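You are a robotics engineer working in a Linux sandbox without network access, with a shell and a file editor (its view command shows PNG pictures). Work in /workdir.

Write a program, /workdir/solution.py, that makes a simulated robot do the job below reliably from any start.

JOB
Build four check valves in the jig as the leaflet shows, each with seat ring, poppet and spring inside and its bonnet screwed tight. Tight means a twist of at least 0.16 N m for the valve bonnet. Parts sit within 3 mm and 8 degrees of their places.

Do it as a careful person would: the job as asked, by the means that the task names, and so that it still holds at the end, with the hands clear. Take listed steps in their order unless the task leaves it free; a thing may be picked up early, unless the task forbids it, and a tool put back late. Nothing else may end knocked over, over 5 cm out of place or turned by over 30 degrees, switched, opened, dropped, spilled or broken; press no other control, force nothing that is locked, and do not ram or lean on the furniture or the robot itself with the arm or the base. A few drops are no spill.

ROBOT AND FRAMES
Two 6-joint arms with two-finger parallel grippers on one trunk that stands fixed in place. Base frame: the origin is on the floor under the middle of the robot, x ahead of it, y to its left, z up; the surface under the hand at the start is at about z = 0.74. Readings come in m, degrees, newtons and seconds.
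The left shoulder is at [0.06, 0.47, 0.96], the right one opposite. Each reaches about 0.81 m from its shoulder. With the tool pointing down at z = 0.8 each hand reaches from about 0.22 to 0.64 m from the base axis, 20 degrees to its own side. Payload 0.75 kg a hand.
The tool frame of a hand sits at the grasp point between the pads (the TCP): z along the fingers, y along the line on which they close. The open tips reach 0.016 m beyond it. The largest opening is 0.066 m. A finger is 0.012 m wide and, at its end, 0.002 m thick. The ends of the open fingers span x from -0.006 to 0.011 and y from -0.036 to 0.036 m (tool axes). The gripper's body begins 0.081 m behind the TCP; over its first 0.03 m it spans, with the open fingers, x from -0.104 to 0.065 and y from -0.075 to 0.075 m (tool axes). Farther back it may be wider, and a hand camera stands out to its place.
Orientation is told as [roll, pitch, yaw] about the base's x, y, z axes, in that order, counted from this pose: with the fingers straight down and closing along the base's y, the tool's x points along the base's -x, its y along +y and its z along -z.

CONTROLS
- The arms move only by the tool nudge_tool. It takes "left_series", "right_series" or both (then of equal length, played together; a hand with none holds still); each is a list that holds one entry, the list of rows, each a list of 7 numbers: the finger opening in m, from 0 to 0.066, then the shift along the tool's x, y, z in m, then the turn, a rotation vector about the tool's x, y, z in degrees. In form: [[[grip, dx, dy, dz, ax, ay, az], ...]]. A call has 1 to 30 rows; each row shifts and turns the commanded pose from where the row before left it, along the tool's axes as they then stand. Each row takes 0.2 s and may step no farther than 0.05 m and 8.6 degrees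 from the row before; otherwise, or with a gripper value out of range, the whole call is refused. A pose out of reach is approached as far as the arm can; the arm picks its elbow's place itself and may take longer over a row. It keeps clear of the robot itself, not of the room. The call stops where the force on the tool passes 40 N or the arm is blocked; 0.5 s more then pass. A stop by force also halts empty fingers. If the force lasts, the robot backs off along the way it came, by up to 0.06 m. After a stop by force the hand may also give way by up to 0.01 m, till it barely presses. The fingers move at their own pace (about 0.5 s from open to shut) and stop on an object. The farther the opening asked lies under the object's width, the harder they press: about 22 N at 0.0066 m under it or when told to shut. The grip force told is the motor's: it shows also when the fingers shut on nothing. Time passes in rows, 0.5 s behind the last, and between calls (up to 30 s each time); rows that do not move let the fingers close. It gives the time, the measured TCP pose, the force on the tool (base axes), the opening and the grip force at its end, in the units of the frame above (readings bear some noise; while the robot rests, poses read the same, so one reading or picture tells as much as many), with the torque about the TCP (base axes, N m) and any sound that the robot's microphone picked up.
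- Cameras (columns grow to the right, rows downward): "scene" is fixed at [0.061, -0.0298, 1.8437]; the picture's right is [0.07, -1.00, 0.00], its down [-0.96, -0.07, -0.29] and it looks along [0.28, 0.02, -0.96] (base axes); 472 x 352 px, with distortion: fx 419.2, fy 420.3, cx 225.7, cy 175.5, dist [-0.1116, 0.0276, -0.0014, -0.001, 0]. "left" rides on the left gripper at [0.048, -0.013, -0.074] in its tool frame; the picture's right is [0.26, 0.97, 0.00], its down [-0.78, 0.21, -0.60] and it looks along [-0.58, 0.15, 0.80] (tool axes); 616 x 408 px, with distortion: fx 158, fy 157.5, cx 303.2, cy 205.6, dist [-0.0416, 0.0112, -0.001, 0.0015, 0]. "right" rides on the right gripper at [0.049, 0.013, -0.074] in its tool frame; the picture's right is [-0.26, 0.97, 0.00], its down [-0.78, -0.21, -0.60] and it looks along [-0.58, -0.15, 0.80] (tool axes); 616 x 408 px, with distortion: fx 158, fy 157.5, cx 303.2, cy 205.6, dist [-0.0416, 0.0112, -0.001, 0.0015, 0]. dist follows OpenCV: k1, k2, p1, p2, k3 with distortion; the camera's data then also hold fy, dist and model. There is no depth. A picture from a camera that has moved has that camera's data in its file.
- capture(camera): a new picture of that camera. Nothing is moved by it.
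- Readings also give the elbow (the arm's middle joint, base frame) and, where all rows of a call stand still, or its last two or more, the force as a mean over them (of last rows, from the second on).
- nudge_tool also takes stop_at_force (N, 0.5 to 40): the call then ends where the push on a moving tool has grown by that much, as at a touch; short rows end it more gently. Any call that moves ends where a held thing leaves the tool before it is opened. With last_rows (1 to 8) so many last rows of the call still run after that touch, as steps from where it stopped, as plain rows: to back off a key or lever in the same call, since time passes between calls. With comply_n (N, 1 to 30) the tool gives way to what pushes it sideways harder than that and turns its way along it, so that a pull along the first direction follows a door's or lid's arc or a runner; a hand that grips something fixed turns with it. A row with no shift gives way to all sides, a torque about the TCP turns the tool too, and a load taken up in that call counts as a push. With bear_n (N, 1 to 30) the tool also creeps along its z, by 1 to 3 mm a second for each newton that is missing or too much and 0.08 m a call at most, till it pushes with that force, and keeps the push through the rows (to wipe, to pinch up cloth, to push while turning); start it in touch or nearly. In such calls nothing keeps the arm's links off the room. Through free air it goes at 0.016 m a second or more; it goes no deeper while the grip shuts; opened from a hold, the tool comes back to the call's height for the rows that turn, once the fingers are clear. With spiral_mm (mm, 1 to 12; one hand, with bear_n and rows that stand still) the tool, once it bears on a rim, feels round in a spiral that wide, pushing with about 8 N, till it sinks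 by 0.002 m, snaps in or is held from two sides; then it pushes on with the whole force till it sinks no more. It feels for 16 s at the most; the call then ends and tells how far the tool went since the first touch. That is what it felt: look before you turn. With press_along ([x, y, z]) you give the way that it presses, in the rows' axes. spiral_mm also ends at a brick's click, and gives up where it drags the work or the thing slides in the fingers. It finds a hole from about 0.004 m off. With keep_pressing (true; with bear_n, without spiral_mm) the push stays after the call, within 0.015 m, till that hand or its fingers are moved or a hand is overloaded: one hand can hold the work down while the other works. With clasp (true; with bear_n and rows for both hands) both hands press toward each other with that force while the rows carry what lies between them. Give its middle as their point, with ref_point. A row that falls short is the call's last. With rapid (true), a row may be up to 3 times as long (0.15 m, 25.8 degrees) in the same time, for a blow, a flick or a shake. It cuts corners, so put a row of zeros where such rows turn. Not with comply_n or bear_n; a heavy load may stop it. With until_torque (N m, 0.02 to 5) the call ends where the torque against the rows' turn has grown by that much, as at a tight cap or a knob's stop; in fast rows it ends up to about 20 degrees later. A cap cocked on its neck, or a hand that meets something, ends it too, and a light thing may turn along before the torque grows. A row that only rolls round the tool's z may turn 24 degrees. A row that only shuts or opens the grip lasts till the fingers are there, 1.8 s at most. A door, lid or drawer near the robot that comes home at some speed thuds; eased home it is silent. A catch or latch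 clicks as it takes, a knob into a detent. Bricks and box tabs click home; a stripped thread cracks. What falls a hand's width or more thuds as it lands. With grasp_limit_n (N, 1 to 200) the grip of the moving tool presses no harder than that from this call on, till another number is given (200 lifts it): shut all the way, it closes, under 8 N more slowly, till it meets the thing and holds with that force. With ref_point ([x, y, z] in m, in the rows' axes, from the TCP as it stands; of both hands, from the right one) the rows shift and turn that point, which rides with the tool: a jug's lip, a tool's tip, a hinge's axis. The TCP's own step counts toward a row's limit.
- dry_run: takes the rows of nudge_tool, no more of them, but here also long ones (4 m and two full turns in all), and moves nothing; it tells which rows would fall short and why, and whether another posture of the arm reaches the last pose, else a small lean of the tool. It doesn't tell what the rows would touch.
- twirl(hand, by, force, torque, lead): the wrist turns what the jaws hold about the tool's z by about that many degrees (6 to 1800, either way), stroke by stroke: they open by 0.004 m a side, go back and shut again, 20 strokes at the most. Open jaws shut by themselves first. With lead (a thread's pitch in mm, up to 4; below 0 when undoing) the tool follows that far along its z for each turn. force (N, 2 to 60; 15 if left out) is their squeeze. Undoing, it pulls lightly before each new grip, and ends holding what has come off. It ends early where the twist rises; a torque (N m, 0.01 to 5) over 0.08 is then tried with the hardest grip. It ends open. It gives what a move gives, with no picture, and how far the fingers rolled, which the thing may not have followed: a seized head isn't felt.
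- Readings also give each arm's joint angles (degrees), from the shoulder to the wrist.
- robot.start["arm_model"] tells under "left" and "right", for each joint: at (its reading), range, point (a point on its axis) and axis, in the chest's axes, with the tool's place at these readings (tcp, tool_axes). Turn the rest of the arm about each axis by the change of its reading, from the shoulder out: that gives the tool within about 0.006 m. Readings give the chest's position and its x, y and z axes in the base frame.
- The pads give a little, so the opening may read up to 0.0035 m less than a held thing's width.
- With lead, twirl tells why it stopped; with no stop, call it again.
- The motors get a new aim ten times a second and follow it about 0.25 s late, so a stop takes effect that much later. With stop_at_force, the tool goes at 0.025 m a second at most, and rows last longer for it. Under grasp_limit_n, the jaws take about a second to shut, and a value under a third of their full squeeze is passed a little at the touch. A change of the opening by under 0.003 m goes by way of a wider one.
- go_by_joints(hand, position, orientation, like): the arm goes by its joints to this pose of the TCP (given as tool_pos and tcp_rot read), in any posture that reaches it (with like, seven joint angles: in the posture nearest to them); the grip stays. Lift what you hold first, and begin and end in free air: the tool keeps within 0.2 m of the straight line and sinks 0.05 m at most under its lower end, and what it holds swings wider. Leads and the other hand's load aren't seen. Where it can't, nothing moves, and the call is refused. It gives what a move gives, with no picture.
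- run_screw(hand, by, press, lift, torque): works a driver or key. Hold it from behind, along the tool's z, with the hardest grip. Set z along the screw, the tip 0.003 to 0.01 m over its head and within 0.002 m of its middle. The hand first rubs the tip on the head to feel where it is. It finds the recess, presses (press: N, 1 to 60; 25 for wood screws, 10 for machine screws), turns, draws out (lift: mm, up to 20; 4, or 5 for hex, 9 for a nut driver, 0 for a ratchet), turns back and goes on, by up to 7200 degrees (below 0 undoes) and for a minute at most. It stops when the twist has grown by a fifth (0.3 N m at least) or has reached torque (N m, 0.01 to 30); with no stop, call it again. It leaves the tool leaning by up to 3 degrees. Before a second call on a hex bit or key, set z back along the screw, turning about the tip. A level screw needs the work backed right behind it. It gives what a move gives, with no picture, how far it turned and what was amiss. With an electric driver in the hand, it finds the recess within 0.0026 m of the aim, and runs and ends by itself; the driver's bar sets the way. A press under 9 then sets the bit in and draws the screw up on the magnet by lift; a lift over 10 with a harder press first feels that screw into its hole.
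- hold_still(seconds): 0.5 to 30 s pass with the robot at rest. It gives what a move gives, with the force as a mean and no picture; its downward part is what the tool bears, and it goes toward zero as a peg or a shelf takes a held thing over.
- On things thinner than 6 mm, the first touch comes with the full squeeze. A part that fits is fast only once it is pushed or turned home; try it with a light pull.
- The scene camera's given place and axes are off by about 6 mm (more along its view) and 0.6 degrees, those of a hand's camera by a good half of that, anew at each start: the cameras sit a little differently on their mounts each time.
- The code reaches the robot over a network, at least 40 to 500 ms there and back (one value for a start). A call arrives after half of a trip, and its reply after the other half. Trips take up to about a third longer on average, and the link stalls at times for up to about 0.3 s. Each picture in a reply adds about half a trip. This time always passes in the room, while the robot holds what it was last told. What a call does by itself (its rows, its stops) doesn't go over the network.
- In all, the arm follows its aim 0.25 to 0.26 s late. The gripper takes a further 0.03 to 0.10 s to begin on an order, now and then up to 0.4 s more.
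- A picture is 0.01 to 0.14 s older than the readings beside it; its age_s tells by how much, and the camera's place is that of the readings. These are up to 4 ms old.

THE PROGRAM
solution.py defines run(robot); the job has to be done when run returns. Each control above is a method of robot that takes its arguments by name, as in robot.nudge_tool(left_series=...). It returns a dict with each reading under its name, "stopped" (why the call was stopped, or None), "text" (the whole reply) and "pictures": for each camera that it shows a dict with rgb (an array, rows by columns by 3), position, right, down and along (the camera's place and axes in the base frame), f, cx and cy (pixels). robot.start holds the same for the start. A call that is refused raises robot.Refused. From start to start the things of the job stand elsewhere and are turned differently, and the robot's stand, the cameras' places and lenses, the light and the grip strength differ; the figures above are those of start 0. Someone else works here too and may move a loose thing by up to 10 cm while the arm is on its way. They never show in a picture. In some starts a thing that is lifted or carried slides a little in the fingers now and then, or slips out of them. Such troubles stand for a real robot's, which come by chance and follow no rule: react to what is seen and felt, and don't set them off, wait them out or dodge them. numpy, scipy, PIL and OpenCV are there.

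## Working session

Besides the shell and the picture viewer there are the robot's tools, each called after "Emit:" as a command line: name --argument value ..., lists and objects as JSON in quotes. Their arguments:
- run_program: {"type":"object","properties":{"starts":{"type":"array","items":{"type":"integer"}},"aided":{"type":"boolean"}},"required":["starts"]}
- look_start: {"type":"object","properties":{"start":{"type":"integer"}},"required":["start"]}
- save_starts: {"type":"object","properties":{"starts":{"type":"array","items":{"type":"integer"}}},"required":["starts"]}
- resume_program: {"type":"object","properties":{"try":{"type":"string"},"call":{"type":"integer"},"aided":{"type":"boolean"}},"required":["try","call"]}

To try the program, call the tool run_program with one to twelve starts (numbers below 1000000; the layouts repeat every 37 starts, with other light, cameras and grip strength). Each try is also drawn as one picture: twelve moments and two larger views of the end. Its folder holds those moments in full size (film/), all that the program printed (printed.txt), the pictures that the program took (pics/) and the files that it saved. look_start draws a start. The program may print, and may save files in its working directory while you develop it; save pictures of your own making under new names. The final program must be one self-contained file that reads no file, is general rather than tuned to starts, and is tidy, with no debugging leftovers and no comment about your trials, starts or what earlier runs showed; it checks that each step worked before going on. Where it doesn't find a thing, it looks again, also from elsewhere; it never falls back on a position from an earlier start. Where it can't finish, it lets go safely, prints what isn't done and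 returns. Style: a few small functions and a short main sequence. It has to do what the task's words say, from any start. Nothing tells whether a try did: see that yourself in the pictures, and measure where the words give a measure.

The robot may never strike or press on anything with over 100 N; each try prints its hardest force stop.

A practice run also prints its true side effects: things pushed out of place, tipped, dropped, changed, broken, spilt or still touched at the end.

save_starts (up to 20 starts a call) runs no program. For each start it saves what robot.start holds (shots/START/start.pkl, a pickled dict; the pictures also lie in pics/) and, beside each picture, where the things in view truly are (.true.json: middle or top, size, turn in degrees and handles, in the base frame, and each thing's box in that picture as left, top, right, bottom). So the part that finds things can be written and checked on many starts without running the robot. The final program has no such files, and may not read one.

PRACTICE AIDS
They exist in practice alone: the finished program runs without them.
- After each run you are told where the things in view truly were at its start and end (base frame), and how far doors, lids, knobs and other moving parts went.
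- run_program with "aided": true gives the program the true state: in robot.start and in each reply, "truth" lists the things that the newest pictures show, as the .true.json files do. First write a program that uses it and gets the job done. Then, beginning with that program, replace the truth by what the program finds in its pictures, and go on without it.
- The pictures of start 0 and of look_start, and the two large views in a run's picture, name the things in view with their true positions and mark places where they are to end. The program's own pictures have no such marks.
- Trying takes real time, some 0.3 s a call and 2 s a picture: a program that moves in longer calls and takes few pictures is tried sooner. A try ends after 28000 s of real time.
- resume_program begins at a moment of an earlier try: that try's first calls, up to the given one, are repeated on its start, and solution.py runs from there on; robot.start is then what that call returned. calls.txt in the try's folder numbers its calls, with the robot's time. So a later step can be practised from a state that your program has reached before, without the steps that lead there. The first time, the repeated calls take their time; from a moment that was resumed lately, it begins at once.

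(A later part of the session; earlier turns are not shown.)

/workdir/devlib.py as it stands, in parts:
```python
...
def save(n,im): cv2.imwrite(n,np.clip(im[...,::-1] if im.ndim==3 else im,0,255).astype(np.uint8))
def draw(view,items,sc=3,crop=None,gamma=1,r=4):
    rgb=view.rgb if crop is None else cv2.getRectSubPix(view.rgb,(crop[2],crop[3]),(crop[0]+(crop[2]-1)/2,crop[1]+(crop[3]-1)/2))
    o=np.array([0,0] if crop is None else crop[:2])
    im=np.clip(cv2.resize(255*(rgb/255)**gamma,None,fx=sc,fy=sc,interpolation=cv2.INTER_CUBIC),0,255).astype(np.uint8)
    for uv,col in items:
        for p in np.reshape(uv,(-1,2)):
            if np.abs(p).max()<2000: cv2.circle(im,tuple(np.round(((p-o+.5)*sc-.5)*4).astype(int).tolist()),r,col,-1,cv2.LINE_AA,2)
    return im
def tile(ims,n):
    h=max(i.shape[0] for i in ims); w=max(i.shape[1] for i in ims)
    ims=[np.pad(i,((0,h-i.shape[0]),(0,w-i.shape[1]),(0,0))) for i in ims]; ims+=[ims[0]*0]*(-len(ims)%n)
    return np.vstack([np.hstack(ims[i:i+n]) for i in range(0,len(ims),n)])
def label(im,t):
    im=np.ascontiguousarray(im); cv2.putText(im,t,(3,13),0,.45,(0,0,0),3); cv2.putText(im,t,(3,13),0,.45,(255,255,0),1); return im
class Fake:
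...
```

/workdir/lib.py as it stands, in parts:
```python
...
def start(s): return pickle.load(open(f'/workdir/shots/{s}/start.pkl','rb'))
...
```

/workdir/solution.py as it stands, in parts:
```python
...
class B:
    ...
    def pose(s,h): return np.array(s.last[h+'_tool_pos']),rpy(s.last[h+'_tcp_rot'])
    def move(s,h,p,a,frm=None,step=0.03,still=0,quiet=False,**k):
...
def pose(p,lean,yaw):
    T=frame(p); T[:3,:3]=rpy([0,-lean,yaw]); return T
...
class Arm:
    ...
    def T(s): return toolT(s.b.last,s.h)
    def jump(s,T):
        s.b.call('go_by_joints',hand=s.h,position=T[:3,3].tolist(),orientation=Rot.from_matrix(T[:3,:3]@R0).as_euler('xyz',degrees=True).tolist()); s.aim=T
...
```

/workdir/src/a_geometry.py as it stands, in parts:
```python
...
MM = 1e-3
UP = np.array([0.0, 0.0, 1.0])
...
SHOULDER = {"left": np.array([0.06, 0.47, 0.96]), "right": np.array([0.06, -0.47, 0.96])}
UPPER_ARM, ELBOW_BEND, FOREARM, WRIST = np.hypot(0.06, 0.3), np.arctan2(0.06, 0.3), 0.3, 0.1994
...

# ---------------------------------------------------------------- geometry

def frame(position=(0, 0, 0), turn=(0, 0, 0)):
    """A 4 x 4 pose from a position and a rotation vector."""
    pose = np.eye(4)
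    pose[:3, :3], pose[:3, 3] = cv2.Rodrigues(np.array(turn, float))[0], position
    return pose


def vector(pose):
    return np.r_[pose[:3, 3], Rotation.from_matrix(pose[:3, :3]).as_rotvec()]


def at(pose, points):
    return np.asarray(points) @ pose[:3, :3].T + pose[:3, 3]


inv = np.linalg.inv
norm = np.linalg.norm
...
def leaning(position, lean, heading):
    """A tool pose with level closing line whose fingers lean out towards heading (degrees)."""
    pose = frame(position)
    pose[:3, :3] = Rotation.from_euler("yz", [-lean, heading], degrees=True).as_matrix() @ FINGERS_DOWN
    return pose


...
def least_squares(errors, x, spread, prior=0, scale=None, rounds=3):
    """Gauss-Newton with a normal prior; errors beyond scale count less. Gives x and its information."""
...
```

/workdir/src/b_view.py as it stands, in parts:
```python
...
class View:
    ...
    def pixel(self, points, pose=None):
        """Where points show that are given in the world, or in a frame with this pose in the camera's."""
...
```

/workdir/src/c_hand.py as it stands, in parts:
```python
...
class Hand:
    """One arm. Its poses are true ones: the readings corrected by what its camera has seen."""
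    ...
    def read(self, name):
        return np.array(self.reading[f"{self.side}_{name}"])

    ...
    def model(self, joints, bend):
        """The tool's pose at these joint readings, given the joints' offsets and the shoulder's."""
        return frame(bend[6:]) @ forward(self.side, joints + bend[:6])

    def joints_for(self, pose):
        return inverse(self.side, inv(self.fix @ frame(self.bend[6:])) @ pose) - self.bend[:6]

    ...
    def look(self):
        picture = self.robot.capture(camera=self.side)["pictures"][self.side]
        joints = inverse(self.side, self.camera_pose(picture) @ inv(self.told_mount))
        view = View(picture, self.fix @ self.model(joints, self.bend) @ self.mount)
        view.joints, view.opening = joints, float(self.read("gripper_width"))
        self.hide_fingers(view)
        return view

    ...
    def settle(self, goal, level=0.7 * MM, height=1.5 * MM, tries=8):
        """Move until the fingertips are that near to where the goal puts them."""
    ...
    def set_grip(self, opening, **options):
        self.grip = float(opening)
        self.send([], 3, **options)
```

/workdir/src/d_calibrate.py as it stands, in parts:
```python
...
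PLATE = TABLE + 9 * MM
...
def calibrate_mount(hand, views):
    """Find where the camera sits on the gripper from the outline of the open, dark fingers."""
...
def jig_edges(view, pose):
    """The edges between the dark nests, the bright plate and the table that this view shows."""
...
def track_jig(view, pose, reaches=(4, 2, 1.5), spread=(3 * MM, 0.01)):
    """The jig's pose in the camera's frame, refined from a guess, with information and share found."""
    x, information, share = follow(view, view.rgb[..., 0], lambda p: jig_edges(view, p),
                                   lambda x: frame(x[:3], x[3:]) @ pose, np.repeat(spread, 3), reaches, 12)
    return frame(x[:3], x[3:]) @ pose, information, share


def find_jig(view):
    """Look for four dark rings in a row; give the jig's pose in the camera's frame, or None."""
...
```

View /workdir/v/a.png

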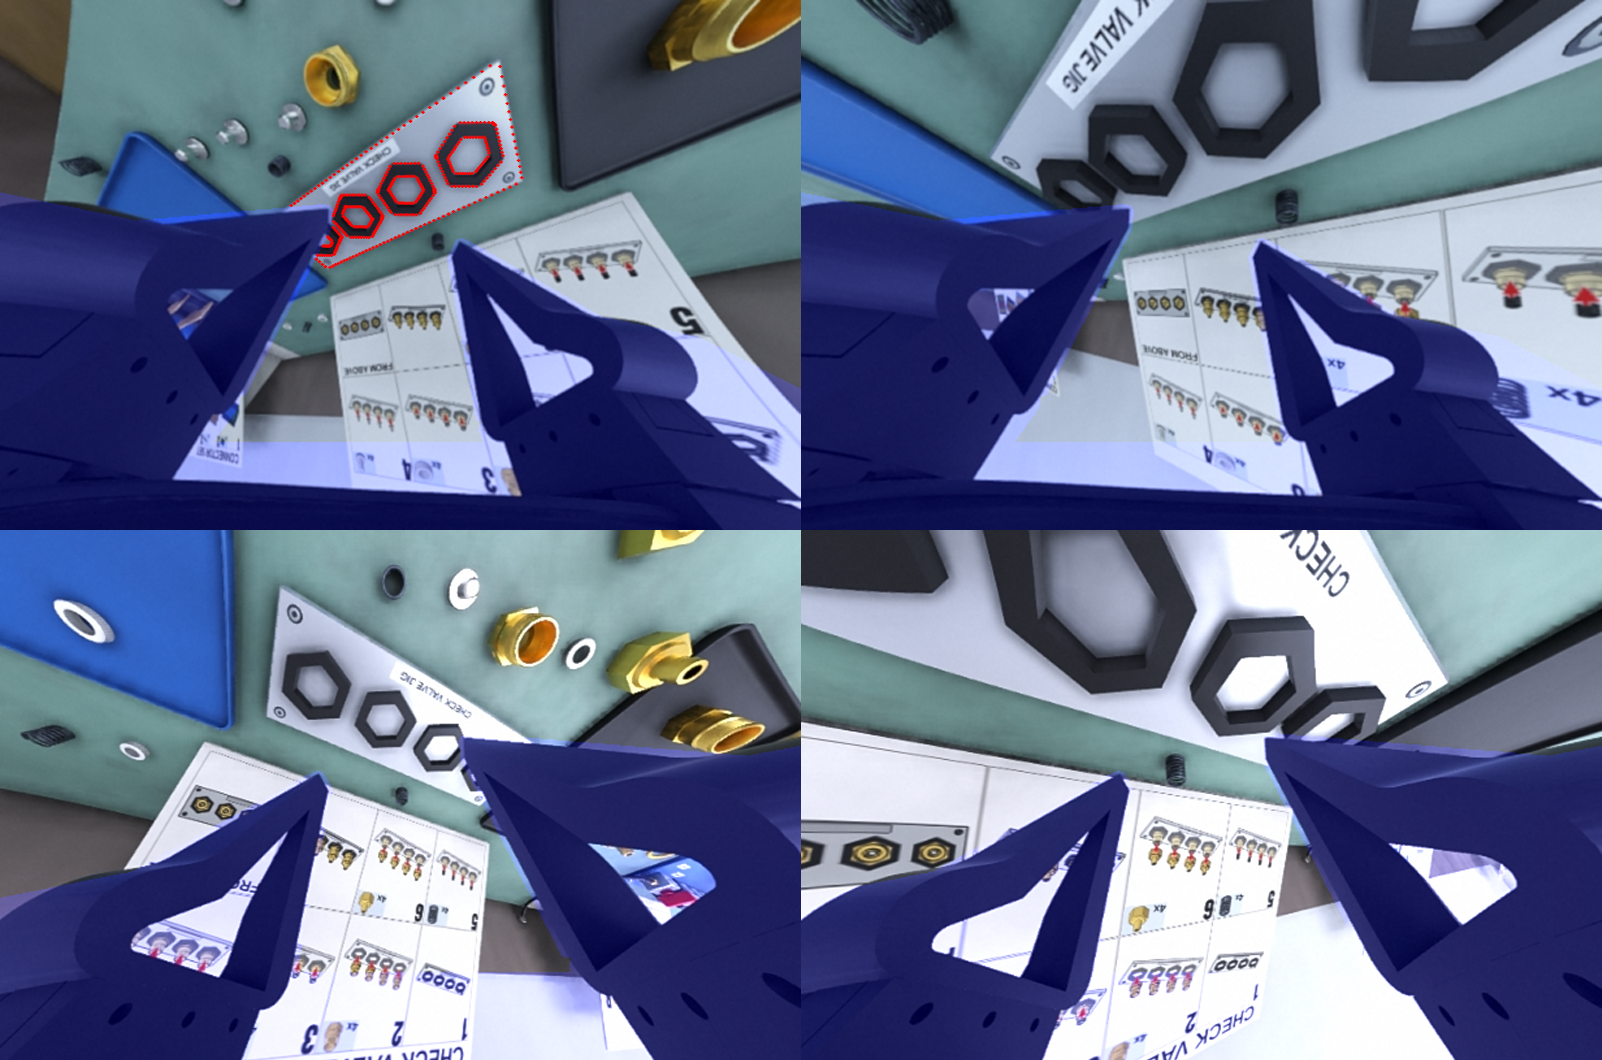

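```bash
cd /workdir && cat >> src/d_calibrate.py <<'E'


def bearing(hand, point):
    """The direction from a hand's shoulder to a point, in degrees."""
    dx, dy = (point - SHOULDER[hand.side])[:2]
    return np.degrees(np.arctan2(dy, dx))


def tips_at(point, lean, heading):
    return leaning(point, lean, heading) @ frame(-TIP)


def fit_arms(sightings, jig):
    """Fit each arm's bends, and the jig's place, to where the cameras saw the jig."""
    hands = list(dict.fromkeys(hand for hand, *_ in sightings))

    def jig_pose(x):
        return frame([x[0], x[1], PLATE], x[2] * UP)

    def errors(x):
        bends = dict(zip(hands, x[3:].reshape(-1, 9)))
        return np.concatenate([weight @ vector(inv(hand.model(joints, bends[hand]) @ hand.mount) @ jig_pose(x) @ inv(seen))
                               for hand, joints, seen, weight in sightings])
    x, _ = least_squares(errors, np.r_[jig[:2, 3], vector(jig)[5], np.concatenate([h.bend for h in hands])],
                         np.r_[1e3, 1e3, 1e3, np.tile([0.02, 0.02, 0.03, 0.05, 0.05, 0.05, 2 * MM, 2 * MM, 3 * MM], len(hands))],
                         scale=3)
    for hand, bend in zip(hands, x[3:].reshape(-1, 9)):
        hand.bend, hand.fix = bend, np.eye(4)
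    return jig_pose(x)


def sighting(hand, view, guess, reaches=(8, 5, 3, 2, 1.5)):
    seen, information, share = track_jig(view, guess, reaches, (8 * MM, 0.03))
    spread = inv(information) + np.diag(np.repeat([0.7 * MM, 0.004], 3)) ** 2
    return [(hand, view.joints, seen, np.linalg.cholesky(inv(spread)).T)] if share > 0.55 else []


def calibrate(hand, sightings):
    """Find the jig with this hand's camera and view it from several postures. Gives the jig's pose."""
    s, views = hand.sign, []
    for x, y, lean in ((0.42, 0.07, 35), (0.47, 0.12, 40), (0.38, 0.02, 30), (0.4, 0.16, 45)):
        hand.move(tips_at([x, y * s, 0.93], lean, -25 * s), rests=1)
        views.append(hand.look())
        seen = find_jig(views[-1])
        if seen is not None:
            break
    else:
        raise Stuck("the jig is not to be seen")
    sightings += sighting(hand, views[-1], seen)
    jig = fit_arms(sightings, views[-1].pose @ seen)
    for back, side, height, lean, heading in ((0.05, 0.06, 0.15, 30, -45), (0.02, 0.1, 0.14, 32, -75), (0.04, 0.05, 0.12, 35, -15),
                                              (0.15, 0.2, 0.15, 45, -25), (0.06, 0.16, 0.13, 25, -40), (0.03, 0.07, 0.11, 30, -45)):
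        hand.move(tips_at(jig[:3, 3] + [-back, side * s, height], lean, heading * s), rests=1)
        views.append(hand.look())
        sightings += sighting(hand, views[-1], inv(views[-1].pose) @ jig)
        jig = fit_arms(sightings, jig)
    if calibrate_mount(hand, views) < 0.5 or sum(h is hand for h, *_ in sightings) < 4:
        raise Stuck(f"the {hand.side} camera could not be calibrated")
    return fit_arms(sightings, jig)
E
python3 - <<'E'
s=open('/workdir/src/a_geometry.py').read()
s=s.replace('''

# ---------------------------------------------------------------- geometry''','''

class Stuck(Exception):
    """A step that could not be done."""


# ---------------------------------------------------------------- geometry''')
open('/workdir/src/a_geometry.py','w').write(s)
E
cat > logwrap.py <<'E'


import pickle
np.set_printoptions(precision=4, suppress=True, linewidth=200)
LOG = []
def note(*a): LOG.append(('note', {}, {'note': a}))
class Logged:
    def __init__(s, r):
        s.r = r; s.start = r.start; s.Refused = r.Refused; LOG.append(('start', {}, r.start)); s.truth = r.start.get('truth')
    def __getattr__(s, n):
        def f(**k):
            r = getattr(s.r, n)(**k); LOG.append((n, k, r)); s.truth = r.get('truth', s.truth)
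            odd = [l for l in r['text'].split('\n') if not l.startswith(('left', 'right', 'chest', 'time', 'truth'))] if n != 'capture' else []
            if odd or r['stopped']: print('   !', len(LOG), n, r['stopped'], str(odd)[:300])
            return r
        return f
_run = run
def run(robot):
    try: _run(Logged(robot))
    finally: pickle.dump(LOG, open('log.pkl', 'wb'))
E
cat > mk.sh <<'E'
#!/bin/bash
cat src/[a-y]_*.py $1 logwrap.py > solution.py
E
cat > e4.py <<'E'
def feasible(hand,pose):
    q=np.degrees(hand.joints_for(pose)); w=pose[:3,3]-WRIST*pose[:3,2]-SHOULDER[hand.side]
    return norm(w)<.585 and q[1]<66 and q[4]>15
def park(h): h.move(tips_at([.33,.36*h.sign,.97],0,-20*h.sign))
def setup(robot):
    H={s:Hand(robot,s) for s in SHOULDER}; S=[]
    for h in H.values(): h.jump(tips_at([.33,.36*h.sign,.97],0,-20*h.sign))
    for h in H.values(): jig=calibrate(h,S); park(h)
    print('jig',vector(jig),len(S))
    for h in H.values(): print(np.degrees(h.bend[:6]).round(2),h.bend[6:]*1e3)
    for h,j,seen,w in S:
        C=h.model(j,h.bend)@h.mount; T=jig@inv(seen)@inv(h.mount); M=h.model(j,h.bend); print(h.side,((at(T,TIP)-at(M,TIP))*1e3).round(1),np.degrees(vector(T@inv(M))[3:]).round(2))
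    return H,jig
GR={'valve body':(.020,.030,.05),'seat ring':(.0055,.021,.038),'poppet':(.018,.009,.03),'valve spring':(.014,.016,.034),'valve bonnet':(.010,.034,.054)}
def run(robot):
    truth=robot.start['truth']; truth=truth['things'] if isinstance(truth,dict) else truth
    H,jig=setup(robot); note('cal',{s:(h.bend,h.mount) for s,h in H.items()},jig)
    truth=truth+[dict(name='valve bonnet',centre=[.383,.126,.763],yaw=169,foot_top_z=[.74,.786])]
    for side,k,lean in (('left',2,25),('left',16,20),('left',6,25),('right',4,20),('right',9,25),('right',15,25)):
        h=H[side]; t=truth[k]; z,w,op=GR[t['name']]; foot=np.r_[t['centre'][:2],t['foot_top_z'][0]]; p=foot+z*UP; b=bearing(h,p)
        cands=[b+d for d in (0,15,-15,30,-30,45,-45)] if k!=16 else sorted([t['yaw']+30+60*i for i in range(-8,8)],key=lambda a:abs(a-b))
        hd=next(a for a in cands if feasible(h,tips_at(p,lean,a))); print(t['name'],foot,lean,hd)
        h.grip=op
        for d,hh,ll in ((.09,hd,lean),(.045,hd+35,lean+8),(.045,hd-35,lean+8),(.045,hd,lean-8),(.02,hd,lean)):
            h.move(tips_at(p+d*UP,ll,hh),rests=1); note('view',t['name'],foot); h.look()
        h.settle(tips_at(p,lean,hd),1.2*MM); note('view',t['name'],foot); h.look()
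        h.set_grip(0); print(' grip',h.read('gripper_width'),h.read('grasp_force')); note('held',t['name'],foot); h.look()
        h.move(tips_at(p+.05*UP,lean,hd),rests=1); note('held',t['name'],foot); h.look(); print(' lifted',h.read('gripper_width'),at(h.pose,TIP)-z*UP,[ (x['centre'],x['foot_top_z'],x['tilt']) for x in robot.truth if x['name']==t['name'] and x['foot_top_z'][0]>.76])
        h.move(tips_at(p+.01*UP,lean,hd)); h.move(tips_at(p,lean,hd),learn=0); h.set_grip(op); h.move(tips_at(p+.1*UP,lean,hd),rests=1); note('view',t['name'],foot); h.look()
        if k in(6,15): park(h)
E
./mk.sh e4.py
```

```text
(no output)
```

Emit:
run_program --starts '[0]' --aided true

```text
start 0: the program ran to its end; ended at 209 s after 176 calls; force stops 1, the hardest at 42 N; side effects: none; picture: runs/009_start0/film.png
truly, at the start (base frame, m): valve body middle [0.386, 0.234, 0.764], turned -102.0 degrees; valve body middle [0.511, 0.287, 0.764], turned 156.0 degrees; valve body middle [0.421, 0.019, 0.76], turned 100.0 degrees; valve body middle [0.524, 0.226, 0.764], turned 111.0 degrees; seat ring middle [0.562, -0.267, 0.748], turned 81.0 degrees; seat ring middle [0.688, -0.278, 0.744], turned 95.0 degrees; seat ring middle [0.403, 0.076, 0.744], turned 74.0 degrees; seat ring middle [0.68, -0.393, 0.744], turned -109.0 degrees; poppet middle [0.381, -0.145, 0.753], turned -110.0 degrees; poppet middle [0.396, -0.092, 0.753], turned 54.0 degrees; poppet middle [0.419, -0.033, 0.753], turned 46.0 degrees; poppet middle [0.348, -0.012, 0.753], turned 1.0 degrees; valve spring middle [0.321, -0.277, 0.75], turned -176.0 degrees; valve spring middle [0.606, 0.021, 0.75], turned 62.0 degrees; valve spring middle [0.697, -0.338, 0.75],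 turned -63.0 degrees; valve spring middle [0.439, -0.078, 0.75], turned 112.0 degrees
truly, at the end (base frame, m): valve body middle [0.386, 0.235, 0.764], turned -102.0 degrees; valve body middle [0.511, 0.287, 0.764], turned 156.0 degrees; valve body middle [0.445, 0.06, 0.76], turned 105.0 degrees; valve body middle [0.524, 0.226, 0.764], turned 111.0 degrees; seat ring middle [0.559, -0.257, 0.748], turned 79.0 degrees; seat ring middle [0.688, -0.278, 0.744], turned 95.0 degrees; seat ring middle [0.403, 0.069, 0.744], turned 70.0 degrees; seat ring middle [0.68, -0.393, 0.744], turned -109.0 degrees; poppet middle [0.381, -0.145, 0.753], turned -110.0 degrees; poppet middle [0.389, -0.083, 0.753], turned 66.0 degrees; poppet middle [0.419, -0.033, 0.753], turned 46.0 degrees; poppet middle [0.348, -0.012, 0.753], turned 1.0 degrees; valve spring middle [0.321, -0.277, 0.75], turned -176.0 degrees; valve spring middle [0.606, 0.021, 0.75], turned 62.0 degrees; valve spring middle [0.697, -0.338, 0.75], turned -63.0 degrees; valve spring middle [0.456, -0.091, 0.747], turned 82.0 degrees
jig [ 0.5341 -0.0177  0.749   0.      0.      1.5632] 14
[-0.15  0.23 -0.24 -1.91 -4.12  3.36] [-0.1205  2.6229  2.6255]
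[-0.5  -0.01  0.21 -1.11 -0.97  1.18] [ 0.1205 -2.6229  0.7557]
left [-0.5 -0.2  1.2] [-0.01  0.14  0.1 ]
left [ 0.3  0.1 -0.1] [-0.09  0.09 -0.14]
left [ 1.9  1.2 -1.1] [ 0.01  0.35 -0.18]
left [-0.2 -1.3  0.6] [-0.22 -0.14  0.03]
left [-3.9 -0.2  4.5] [0.46 0.29 0.93]
left [-0.1  0.6  0.1] [ 0.09  0.44 -0.05]
left [ 0.3 -0.3 -0.4] [-0.02  0.02 -0.11]
right [-1.1  0.1 -0.1] [ 0.05 -0.   -0.  ]
right [-0.4  0.3  0.3] [-0.01  0.    0.03]
right [ 2.  -0.1  1.5] [-0.27  0.54  0.02]
right [-0.4  0.5 -0.8] [-0.03 -0.29 -0.07]
right [-0.1 -2.3  0.5] [-0.04 -0.03 -0.1 ]
right [ 0.4  0.2 -0.1] [-0.13 -0.12 -0.2 ]
right [ 0.3 -0.1 -0.5] [ 0.04 -0.01  0.09]
valve body [0.421 0.019 0.74 ] 25 -51.32470221411287
 grip 0.0278 21.9
 lifted 0.0278 [0.419  0.0203 0.7868] [([0.416, 0.017, 0.806], [0.786, 0.827], 1)]
valve bonnet [0.383 0.126 0.74 ] 20 -41
 grip 0.0337 22.1
 lifted 0.0337 [0.3816 0.1264 0.7911] []
seat ring [0.403 0.076 0.74 ] 25 -48.958526340441
 grip 0.0 17.8
 lifted 0.0 [0.4027 0.0738 0.7913] []
seat ring [ 0.562 -0.267  0.744] 20 22.0175448036115
 grip 0.0192 22.5
 lifted 0.0192 [ 0.5612 -0.2666  0.791 ] [([0.557, -0.256, 0.796], [0.792, 0.8], 0)]
poppet [ 0.396 -0.092  0.74 ] 25 48.3664606634298
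 grip 0.0089 22.4
 lifted 0.0089 [ 0.3938 -0.0942  0.7914] [([0.387, -0.085, 0.805], [0.792, 0.819], 2)]
valve spring [ 0.439 -0.078  0.74 ] 25 45.965985160883086
   ! 220 nudge_tool stopped in row 1 (right hand): the force on the tool passed its limit at 42 N (the readings are from after the stop); the commanded pose is now the measured one ['stops so far: 1, the hardest at 42 N', 'stopped in row 1 (right hand): the force on the tool passed its limit at 42 N (the readings are from after the stop); the commanded pose is now the measured one']
 grip 0.0 17.0
   ! 223 nudge_tool None ['stops so far: 1, the hardest at 42 N']
 lifted 0.0 [ 0.4431 -0.0796  0.8013] []
   ! 226 nudge_tool None ['stops so far: 1, the hardest at 42 N']
   ! 227 nudge_tool None ['stops so far: 1, the hardest at 42 N']
   ! 228 nudge_tool None ['stops so far: 1, the hardest at 42 N']
   ! 229 nudge_tool None ['stops so far: 1, the hardest at 42 N']
   ! 232 nudge_tool None ['stops so far: 1, the hardest at 42 N']
```

```bash
cd /workdir && cat >> devlib.py <<'E'
def replay(run):
    L=pickle.load(open(run+'/log.pkl','rb')); rb=Fake(L[0][2]); H={h:Hand(rb,h) for h in SHOULDER}; tag=None; jig=None
    cal=[r['note'] for n,k,r in L if n=='note' and r['note'][0]=='cal']
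    if cal:
        for s,(b,m) in cal[0][1].items(): H[s].bend,H[s].mount=b,m
        jig=cal[0][2]
    for i,(n,k,r) in enumerate(L):
        if n=='note': tag=r['note']
        elif n=='capture':
            rb.next=r; h=H[k['camera']]; v=h.look(); v.hand=h; v.truth=r.get('truth'); v.tag=tag; v.jig=jig; v.i=i; tag=None; yield v
        elif 'left_tool_pos' in r:
            for h in H.values(): h.reading=r
E
cat > t11.py <<'E'
from devlib import *
V=[v for v in replay(sys.argv[1]) if v.tag and v.tag[0] in('view','held')]
ims=[label(draw(v,[(v.pixel(v.tag[2]),(255,0,0))],1.4,(235,45,150,170)),'%d %s'%(v.i,v.tag[0])) for v in V]
save('v/a.png',tile(ims,9))
E
python3 t11.py runs/009_start0
```

```text
(no output)
```

View /workdir/v/a.png

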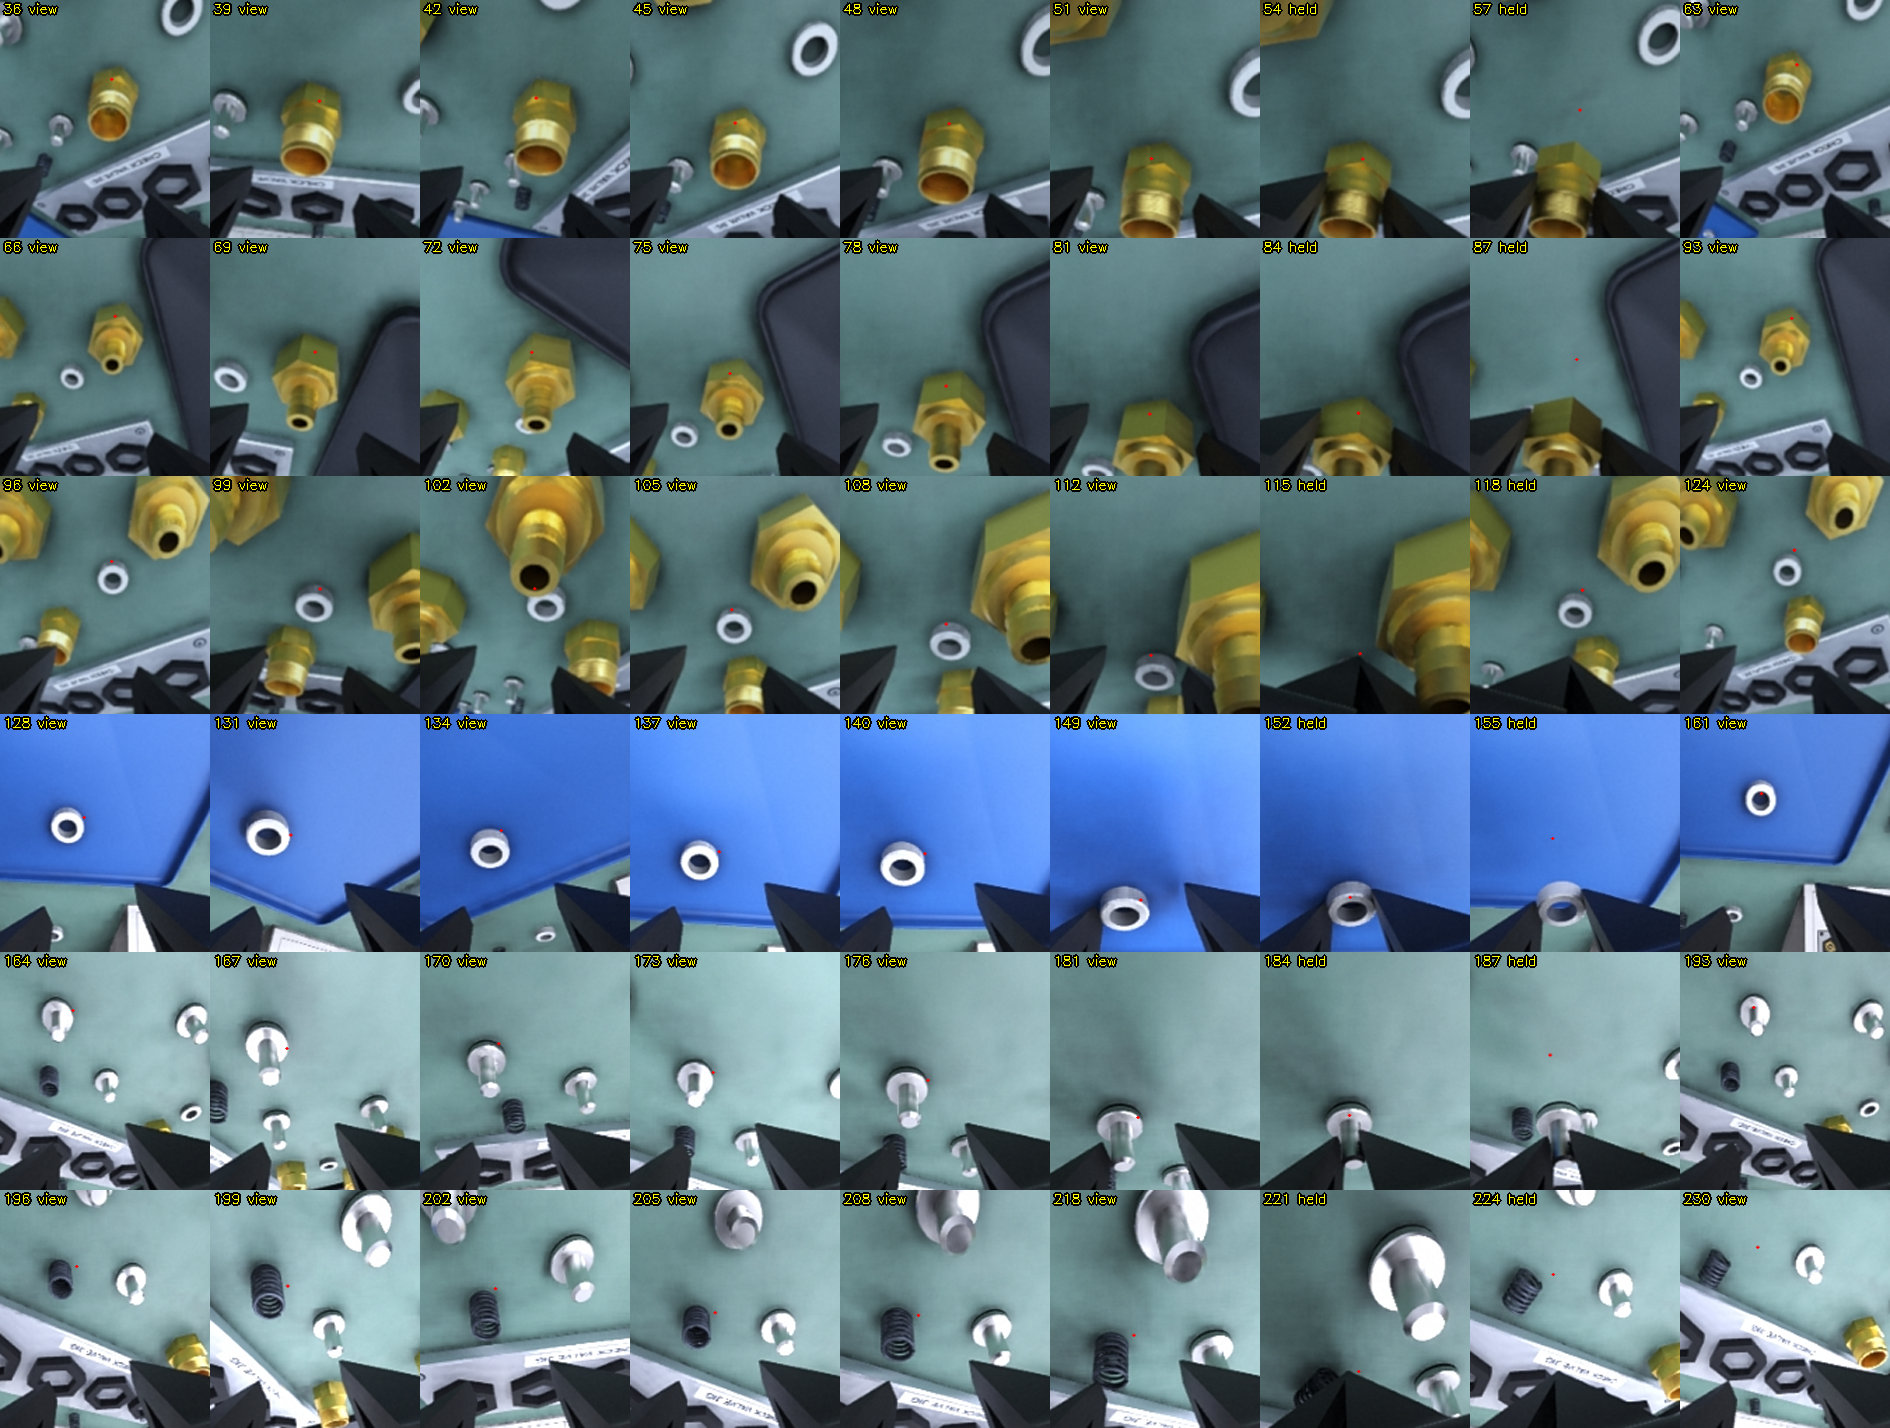

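```bash
cd /workdir && cat > t12.py <<'E'
from devlib import *
V=list(replay(sys.argv[1])); ims=[]
for v in V:
    g=inv(v.pose)@v.jig; P,I,sh=track_jig(v,g,(12,8,8,5,3,2,1.5),(.01,.02))
    T=v.jig@inv(P)@inv(v.hand.mount); M=v.pose@inv(v.hand.mount); sd=np.sqrt(np.diag(inv(I)))
    if sh>.5: print(v.i,v.hand.side,round(sh,2),((at(T,TIP)-at(M,TIP))*1e3).round(1),np.degrees(vector(T@inv(M))[3:]).round(2),np.degrees(v.joints).round(0),(sd[:3]*1e3).round(1))
    if v.i in(36,96,164,196): ims.append(draw(v,[(v.pixel(jig_edges(v,g)[:,:3],g),(255,0,0))]+[(v.pixel(np.r_[t['centre'][:2],t['foot_top_z'][1]]),(255,0,255)) for t in v.truth],1.5,(50,0,520,280)))
save('v/a.png',tile(ims,2))
E
python3 t12.py runs/009_start0
```

```text
4 left 0.91 [-0.6 -0.2  1.2] [-0.01  0.13  0.11] [-54.  19.  94.  26.  39. -45.] [1.1 1.  0.5]
6 left 0.93 [ 0.3  0.1 -0.2] [-0.11  0.07 -0.14] [-44.  33.  76.  -0.  44.   2.] [0.5 0.7 0.3]
8 left 0.92 [ 1.8  1.2 -1.1] [ 0.02  0.32 -0.18] [-34.  37.  72. -25.  54.  52.] [0.6 0.6 0.2]
10 left 0.92 [-0.1 -1.3  0.6] [-0.22 -0.13  0.03] [-52.  40.  72.  31.  47. -56.] [0.4 0.4 0.2]
12 left 0.78 [-4.1 -0.2  4.5] [0.47 0.26 0.94] [-50.   2. 130.  77.  22. -95.] [1.2 1.4 1.1]
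14 left 0.85 [-0.1  0.6  0.1] [ 0.06  0.45 -0.03] [-38.  24.  94.   0.  42.   0.] [1.5 1.5 0.7]
16 left 0.9 [ 0.3 -0.3 -0.4] [-0.02  0.02 -0.1 ] [-43.  38.  76.  -0.  41.   0.] [0.4 0.6 0.2]
19 right 0.91 [-1.1  0.1 -0.1] [ 0.05 -0.   -0.  ] [ 55.  19.  95. -27.  39.  46.] [0.8 0.8 0.4]
21 right 0.93 [-0.4  0.3  0.3] [-0.01  0.    0.03] [43. 27. 84.  4. 40. -6.] [0.5 0.7 0.3]
23 right 0.92 [ 1.9 -0.1  1.4] [-0.26  0.52  0.01] [ 30.  31.  80.  31.  50. -63.] [0.6 0.6 0.2]
25 right 0.92 [-0.4  0.5 -0.8] [-0.03 -0.29 -0.07] [ 50.  33.  83. -30.  39.  53.] [0.3 0.4 0.2]
27 right 0.81 [-0.  -2.3  0.6] [-0.04 -0.01 -0.1 ] [ 46.  -5. 136. -72.  16.  86.] [1.  1.3 0.9]
29 right 0.93 [ 0.4  0.2 -0.3] [-0.1  -0.15 -0.18] [ 35.  20. 100.   5.  37. -10.] [1.3 1.3 0.5]
31 right 0.94 [ 0.3 -0.  -0.5] [ 0.03 -0.03  0.07] [ 40.  31.  85.   6.  35. -10.] [0.4 0.5 0.2]
36 left 0.85 [ 0.6 -1.   0.7] [-0.18  0.41 -0.18] [-51.  35.  80.   2.  44.  -4.] [0.7 0.7 0.2]
39 left 0.76 [ 0.4 -3.9  1.6] [-0.32  0.61  0.63] [-59.  41.  83.  39.  41. -73.] [1.3 0.8 0.4]
42 left 0.87 [ 1.2 -1.3 -0.5] [-0.28  0.5  -0.48] [-44.  40.  84. -36.  41.  66.] [0.4 0.5 0.2]
45 left 0.82 [ 1.1 -1.9  1.1] [-0.14  0.54 -0.08] [-52.  43.  72.   2.  52.  -4.] [0.6 0.6 0.2]
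48 left 0.7 [ 1.  -1.7 -0.6] [-0.25  0.28 -0.31] [-51.  42.  82.   2.  35.  -4.] [0.5 0.6 0.2]
51 left 0.61 [ 0.5 -2.9 -0.8] [-0.22  0.25 -0.24] [-51.  44.  83.   2.  32.  -4.] [0.6 0.6 0.2]
54 left 0.6 [ 0.5 -2.4 -1.2] [-0.29  0.2  -0.34] [-52.  44.  83.   2.  32.  -4.] [0.6 0.7 0.2]
57 left 0.61 [ 1.6 -1.1 -0.1] [-0.37  0.28 -0.24] [-52.  39.  82.   2.  39.  -4.] [0.6 0.8 0.3]
63 left 0.89 [ 1.1 -0.4  1. ] [-0.22  0.31 -0.15] [-52.  34.  80.   2.  45.  -4.] [0.6 0.8 0.2]
66 left 0.89 [-4.7 -1.5  4.1] [0.53 0.56 0.73] [-48.  20. 106.   6.  38. -14.] [1.5 1.3 1.3]
69 left 0.63 [ 2.4 -4.2  0.3] [-0.29  0.77  0.24] [-56.  28. 108.  44.  37. -87.] [1.6 1.7 1.8]
75 left 0.79 [-4.3 -2.2  2.5] [0.42 0.44 0.76] [-47.  29. 100.   4.  44. -12.] [1.1 0.8 1. ]
78 left 0.62 [-4.7 -2.4 -0.1] [0.22 0.21 0.6 ] [-48.  29. 108.   8.  27. -16.] [1.4 0.9 1.4]
81 left 0.62 [-2.2 -1.4 -5.6] [-0.27 -1.22 -0.11] [-48.  32. 108.   9.  24. -17.] [1.3 0.8 1. ]
84 left 0.64 [-3.9 -1.6 -5.1] [-0.11 -1.34  0.31] [-48.  32. 108.   9.  24. -17.] [2.1 0.9 2.4]
87 left 0.59 [-1.8 -4.   2.1] [-0.02  1.13  0.83] [-48.  25. 107.   7.  32. -15.] [2.4 1.2 2.3]
93 left 0.89 [-5.2 -2.1  5. ] [0.67 0.63 0.94] [-48.  19. 106.   6.  39. -13.] [1.5 1.3 1.2]
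96 left 0.8 [-1.5 -2.3  1.9] [0.29 0.67 0.48] [-49.  27.  98.   2.  35.  -4.] [1.2 1.  0.4]
99 left 0.58 [-1.4 -4.1  2.3] [-0.19  0.85  0.81] [-58.  34.  99.  50.  35. -85.] [2.3 1.5 2.4]
102 left 0.72 [ 0.3 -2.8 -1.5] [-0.08  0.48 -0.05] [-41.  33. 100. -46.  34.  78.] [0.7 0.7 0.4]
105 left 0.69 [ 1.2 -3.5 -0.5] [0.25 0.36 0.23] [-49.  35.  91.   2.  41.  -4.] [1.1 0.9 0.5]
118 left 0.62 [ 7.9 -3.1 -5. ] [-0.03  0.18 -0.08] [-49.  31.  99.   3.  29.  -5.] [1.7 1.7 1.9]
124 left 0.83 [-1.5 -1.9  2.2] [0.33 0.46 0.45] [-49.  25.  98.   2.  36.  -4.] [1.1 1.1 0.4]
128 right 0.79 [ 2.6 -0.9  0.3] [-0.08 -0.15 -0.07] [23. 32. 88.  1. 42. -1.] [0.2 0.4 0.3]
131 right 0.98 [ 4.1  2.4 -1.6] [-0.42  1.26  0.15] [ 16.  37.  91.  34.  37. -67.] [1.2 3.  2.1]
137 right 0.77 [ 3.  -0.5 -0.2] [-0.16 -0.07  0.04] [23. 40. 79.  1. 50. -1.] [0.2 0.4 0.3]
140 right 0.74 [ 2.8 -1.7 -0.3] [-0.14 -0.08 -0.1 ] [23. 39. 88.  1. 34. -1.] [0.4 0.5 0.6]
149 right 0.67 [ 2.3 -1.7  0.1] [-0.71  0.46 -0.14] [23. 41. 89.  1. 31. -1.] [1.3 1.5 1.8]
152 right 0.73 [ 2.5 -1.4 -1.7] [ 0.03  0.25 -0.18] [23. 41. 89.  2. 31. -2.] [0.7 0.4 1. ]
155 right 0.81 [ 2.6 -0.6 -0.5] [-0.06 -0.4  -0.04] [23. 36. 88.  1. 37. -1.] [0.2 0.3 0.3]
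161 right 0.83 [ 2.  -0.7  0.4] [-0.07 -0.34 -0.03] [23. 30. 87.  1. 44. -1.] [0.2 0.4 0.4]
164 right 0.88 [ 0.1 -1.2 -0.4] [0.03 0.34 0.17] [ 49.  23. 101.   0.  32.  -0.] [0.9 0.9 0.3]
167 right 0.8 [-0.  -1.5 -1.5] [0.1  0.07 0.47] [ 40.  30. 104.  50.  31. -84.] [0.5 0.5 0.3]
170 right 0.72 [ 2.  -1.5  0.8] [-0.03  1.05  0.15] [ 58.  30. 103. -47.  32.  82.] [2.2 1.1 1.7]
173 right 0.77 [-0.5 -0.  -0.3] [-0.07  0.37 -0.14] [49. 31. 95.  1. 38. -1.] [1.  0.9 0.3]
176 right 0.64 [ 1.3 -0.3  1.6] [0.16 1.63 0.09] [ 49.  31. 103.   1.  21.  -1.] [1.  0.8 0.4]
181 right 0.54 [ 2.7 -0.8 -0. ] [0.03 1.02 0.45] [ 49.  34. 104.   1.  18.  -1.] [1.4 0.8 0.5]
184 right 0.61 [ 8.  -0.2 -5.5] [ 0.1  -1.13 -0.26] [ 49.  34. 104.   2.  18.  -2.] [1.5 1.1 1. ]
187 right 0.8 [ 0.6 -1.3 -1.9] [-0.    0.05  0.31] [ 49.  27. 104.   1.  25.  -1.] [1.6 1.  0.7]
193 right 0.9 [-0.2 -1.  -0.5] [-0.01  0.19  0.18] [ 49.  22. 100.   1.  33.  -0.] [0.9 0.9 0.3]
196 right 0.91 [-0.1 -0.5 -1.2] [ 0.1  -0.01  0.23] [47. 30. 91.  1. 36. -1.] [0.6 0.7 0.2]
199 right 0.72 [ 0.2 -0.3 -0.4] [-0.06  0.3   0.08] [ 38.  36.  93.  43.  35. -76.] [0.2 0.3 0.1]
202 right 0.73 [ 2.3 -0.7 -0.5] [-0.04  0.93  0.36] [ 55.  36.  93. -41.  34.  75.] [0.8 0.6 0.4]
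205 right 0.85 [ 0.2 -0.3 -1.3] [-0.05  0.08  0.14] [47. 38. 83.  1. 43. -1.] [0.6 0.6 0.2]
208 right 0.81 [ 0.2 -0.2 -1.8] [-0.06  0.16  0.07] [47. 37. 92.  1. 26. -0.] [0.5 0.5 0.2]
218 right 0.68 [-0.  -0.1 -1.5] [-0.04  0.29 -0.01] [47. 39. 92.  1. 23. -1.] [0.6 0.5 0.2]
221 right 0.8 [ 6.4 -0.7 -3.4] [-1.26  1.29 -0.4 ] [46. 40. 93.  1. 23. -1.] [1.7 1.8 1.7]
224 right 0.81 [ 1.2  0.1 -1.7] [ 0.16  0.04 -0.13] [46. 32. 93.  1. 30. -1.] [0.6 0.7 0.3]
230 right 0.9 [-0.3 -0.4 -0.7] [0.09 0.01 0.12] [46. 28. 91.  1. 37. -1.] [0.7 0.7 0.2]
```

View /workdir/v/a.png

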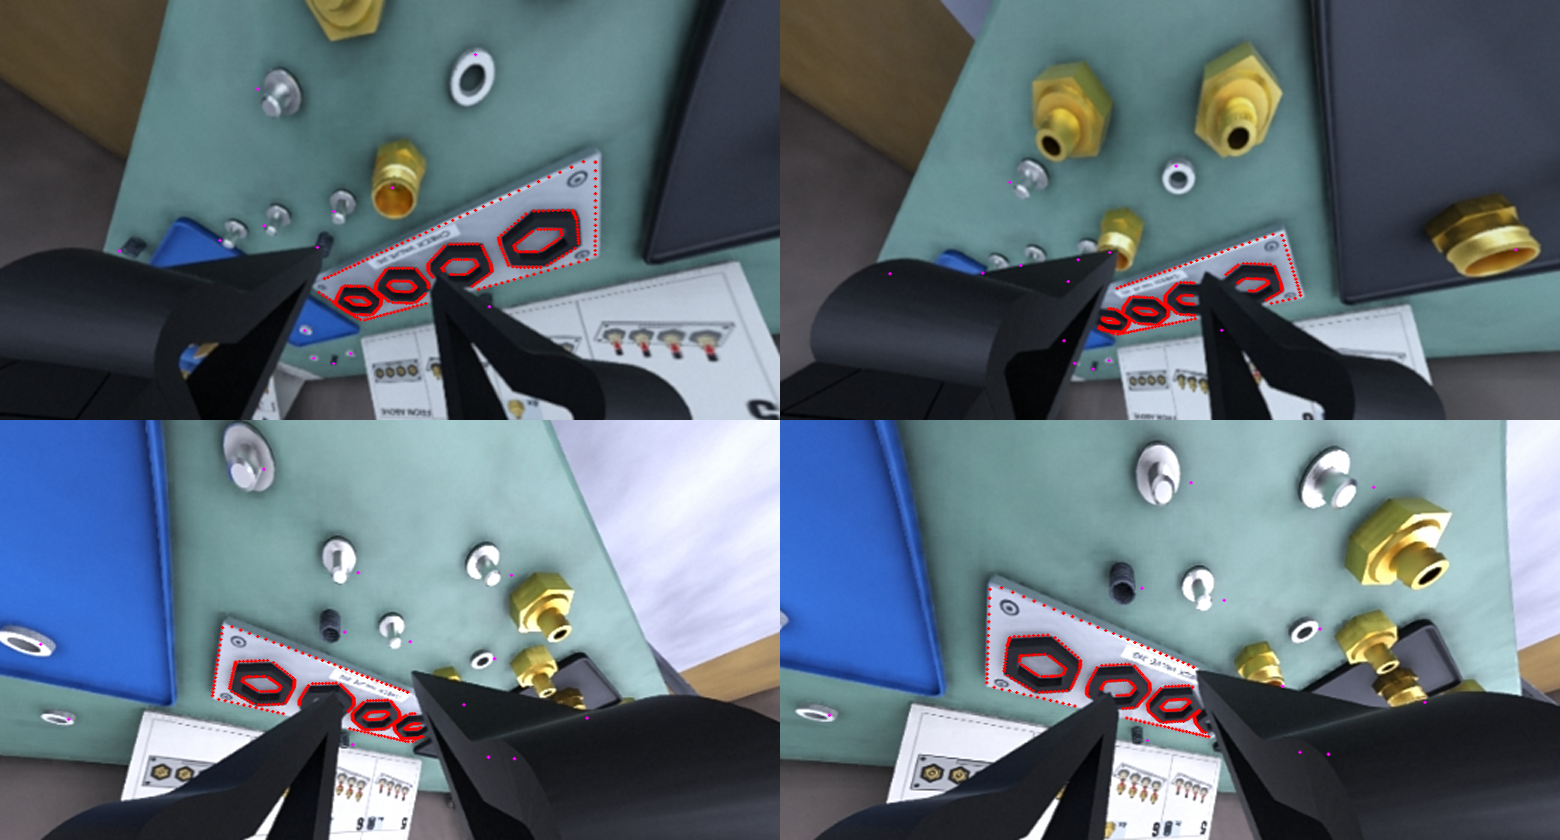

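```bash
cd /workdir && cat > t13.py <<'E'
from devlib import *
V={v.i:v for v in replay('runs/009_start0')}
C=[(39,(265,95,80,85)),(48,(268,112,80,85)),(57,(268,140,80,85)),(78,(270,130,80,85)),(87,(268,155,80,85)),(112,(330,100,120,130)),(149,(280,150,60,64)),(155,(290,150,60,64)),(221,(310,55,90,96)),(218,(275,130,60,64)),(187,(285,140,60,64)),(224,(260,85,60,64))]
save('v/a.png',tile([label(draw(V[i],[],450/c[2],c,.8),str(i)) for i,c in C],4))
E
python3 t13.py
```

```text
(no output)
```

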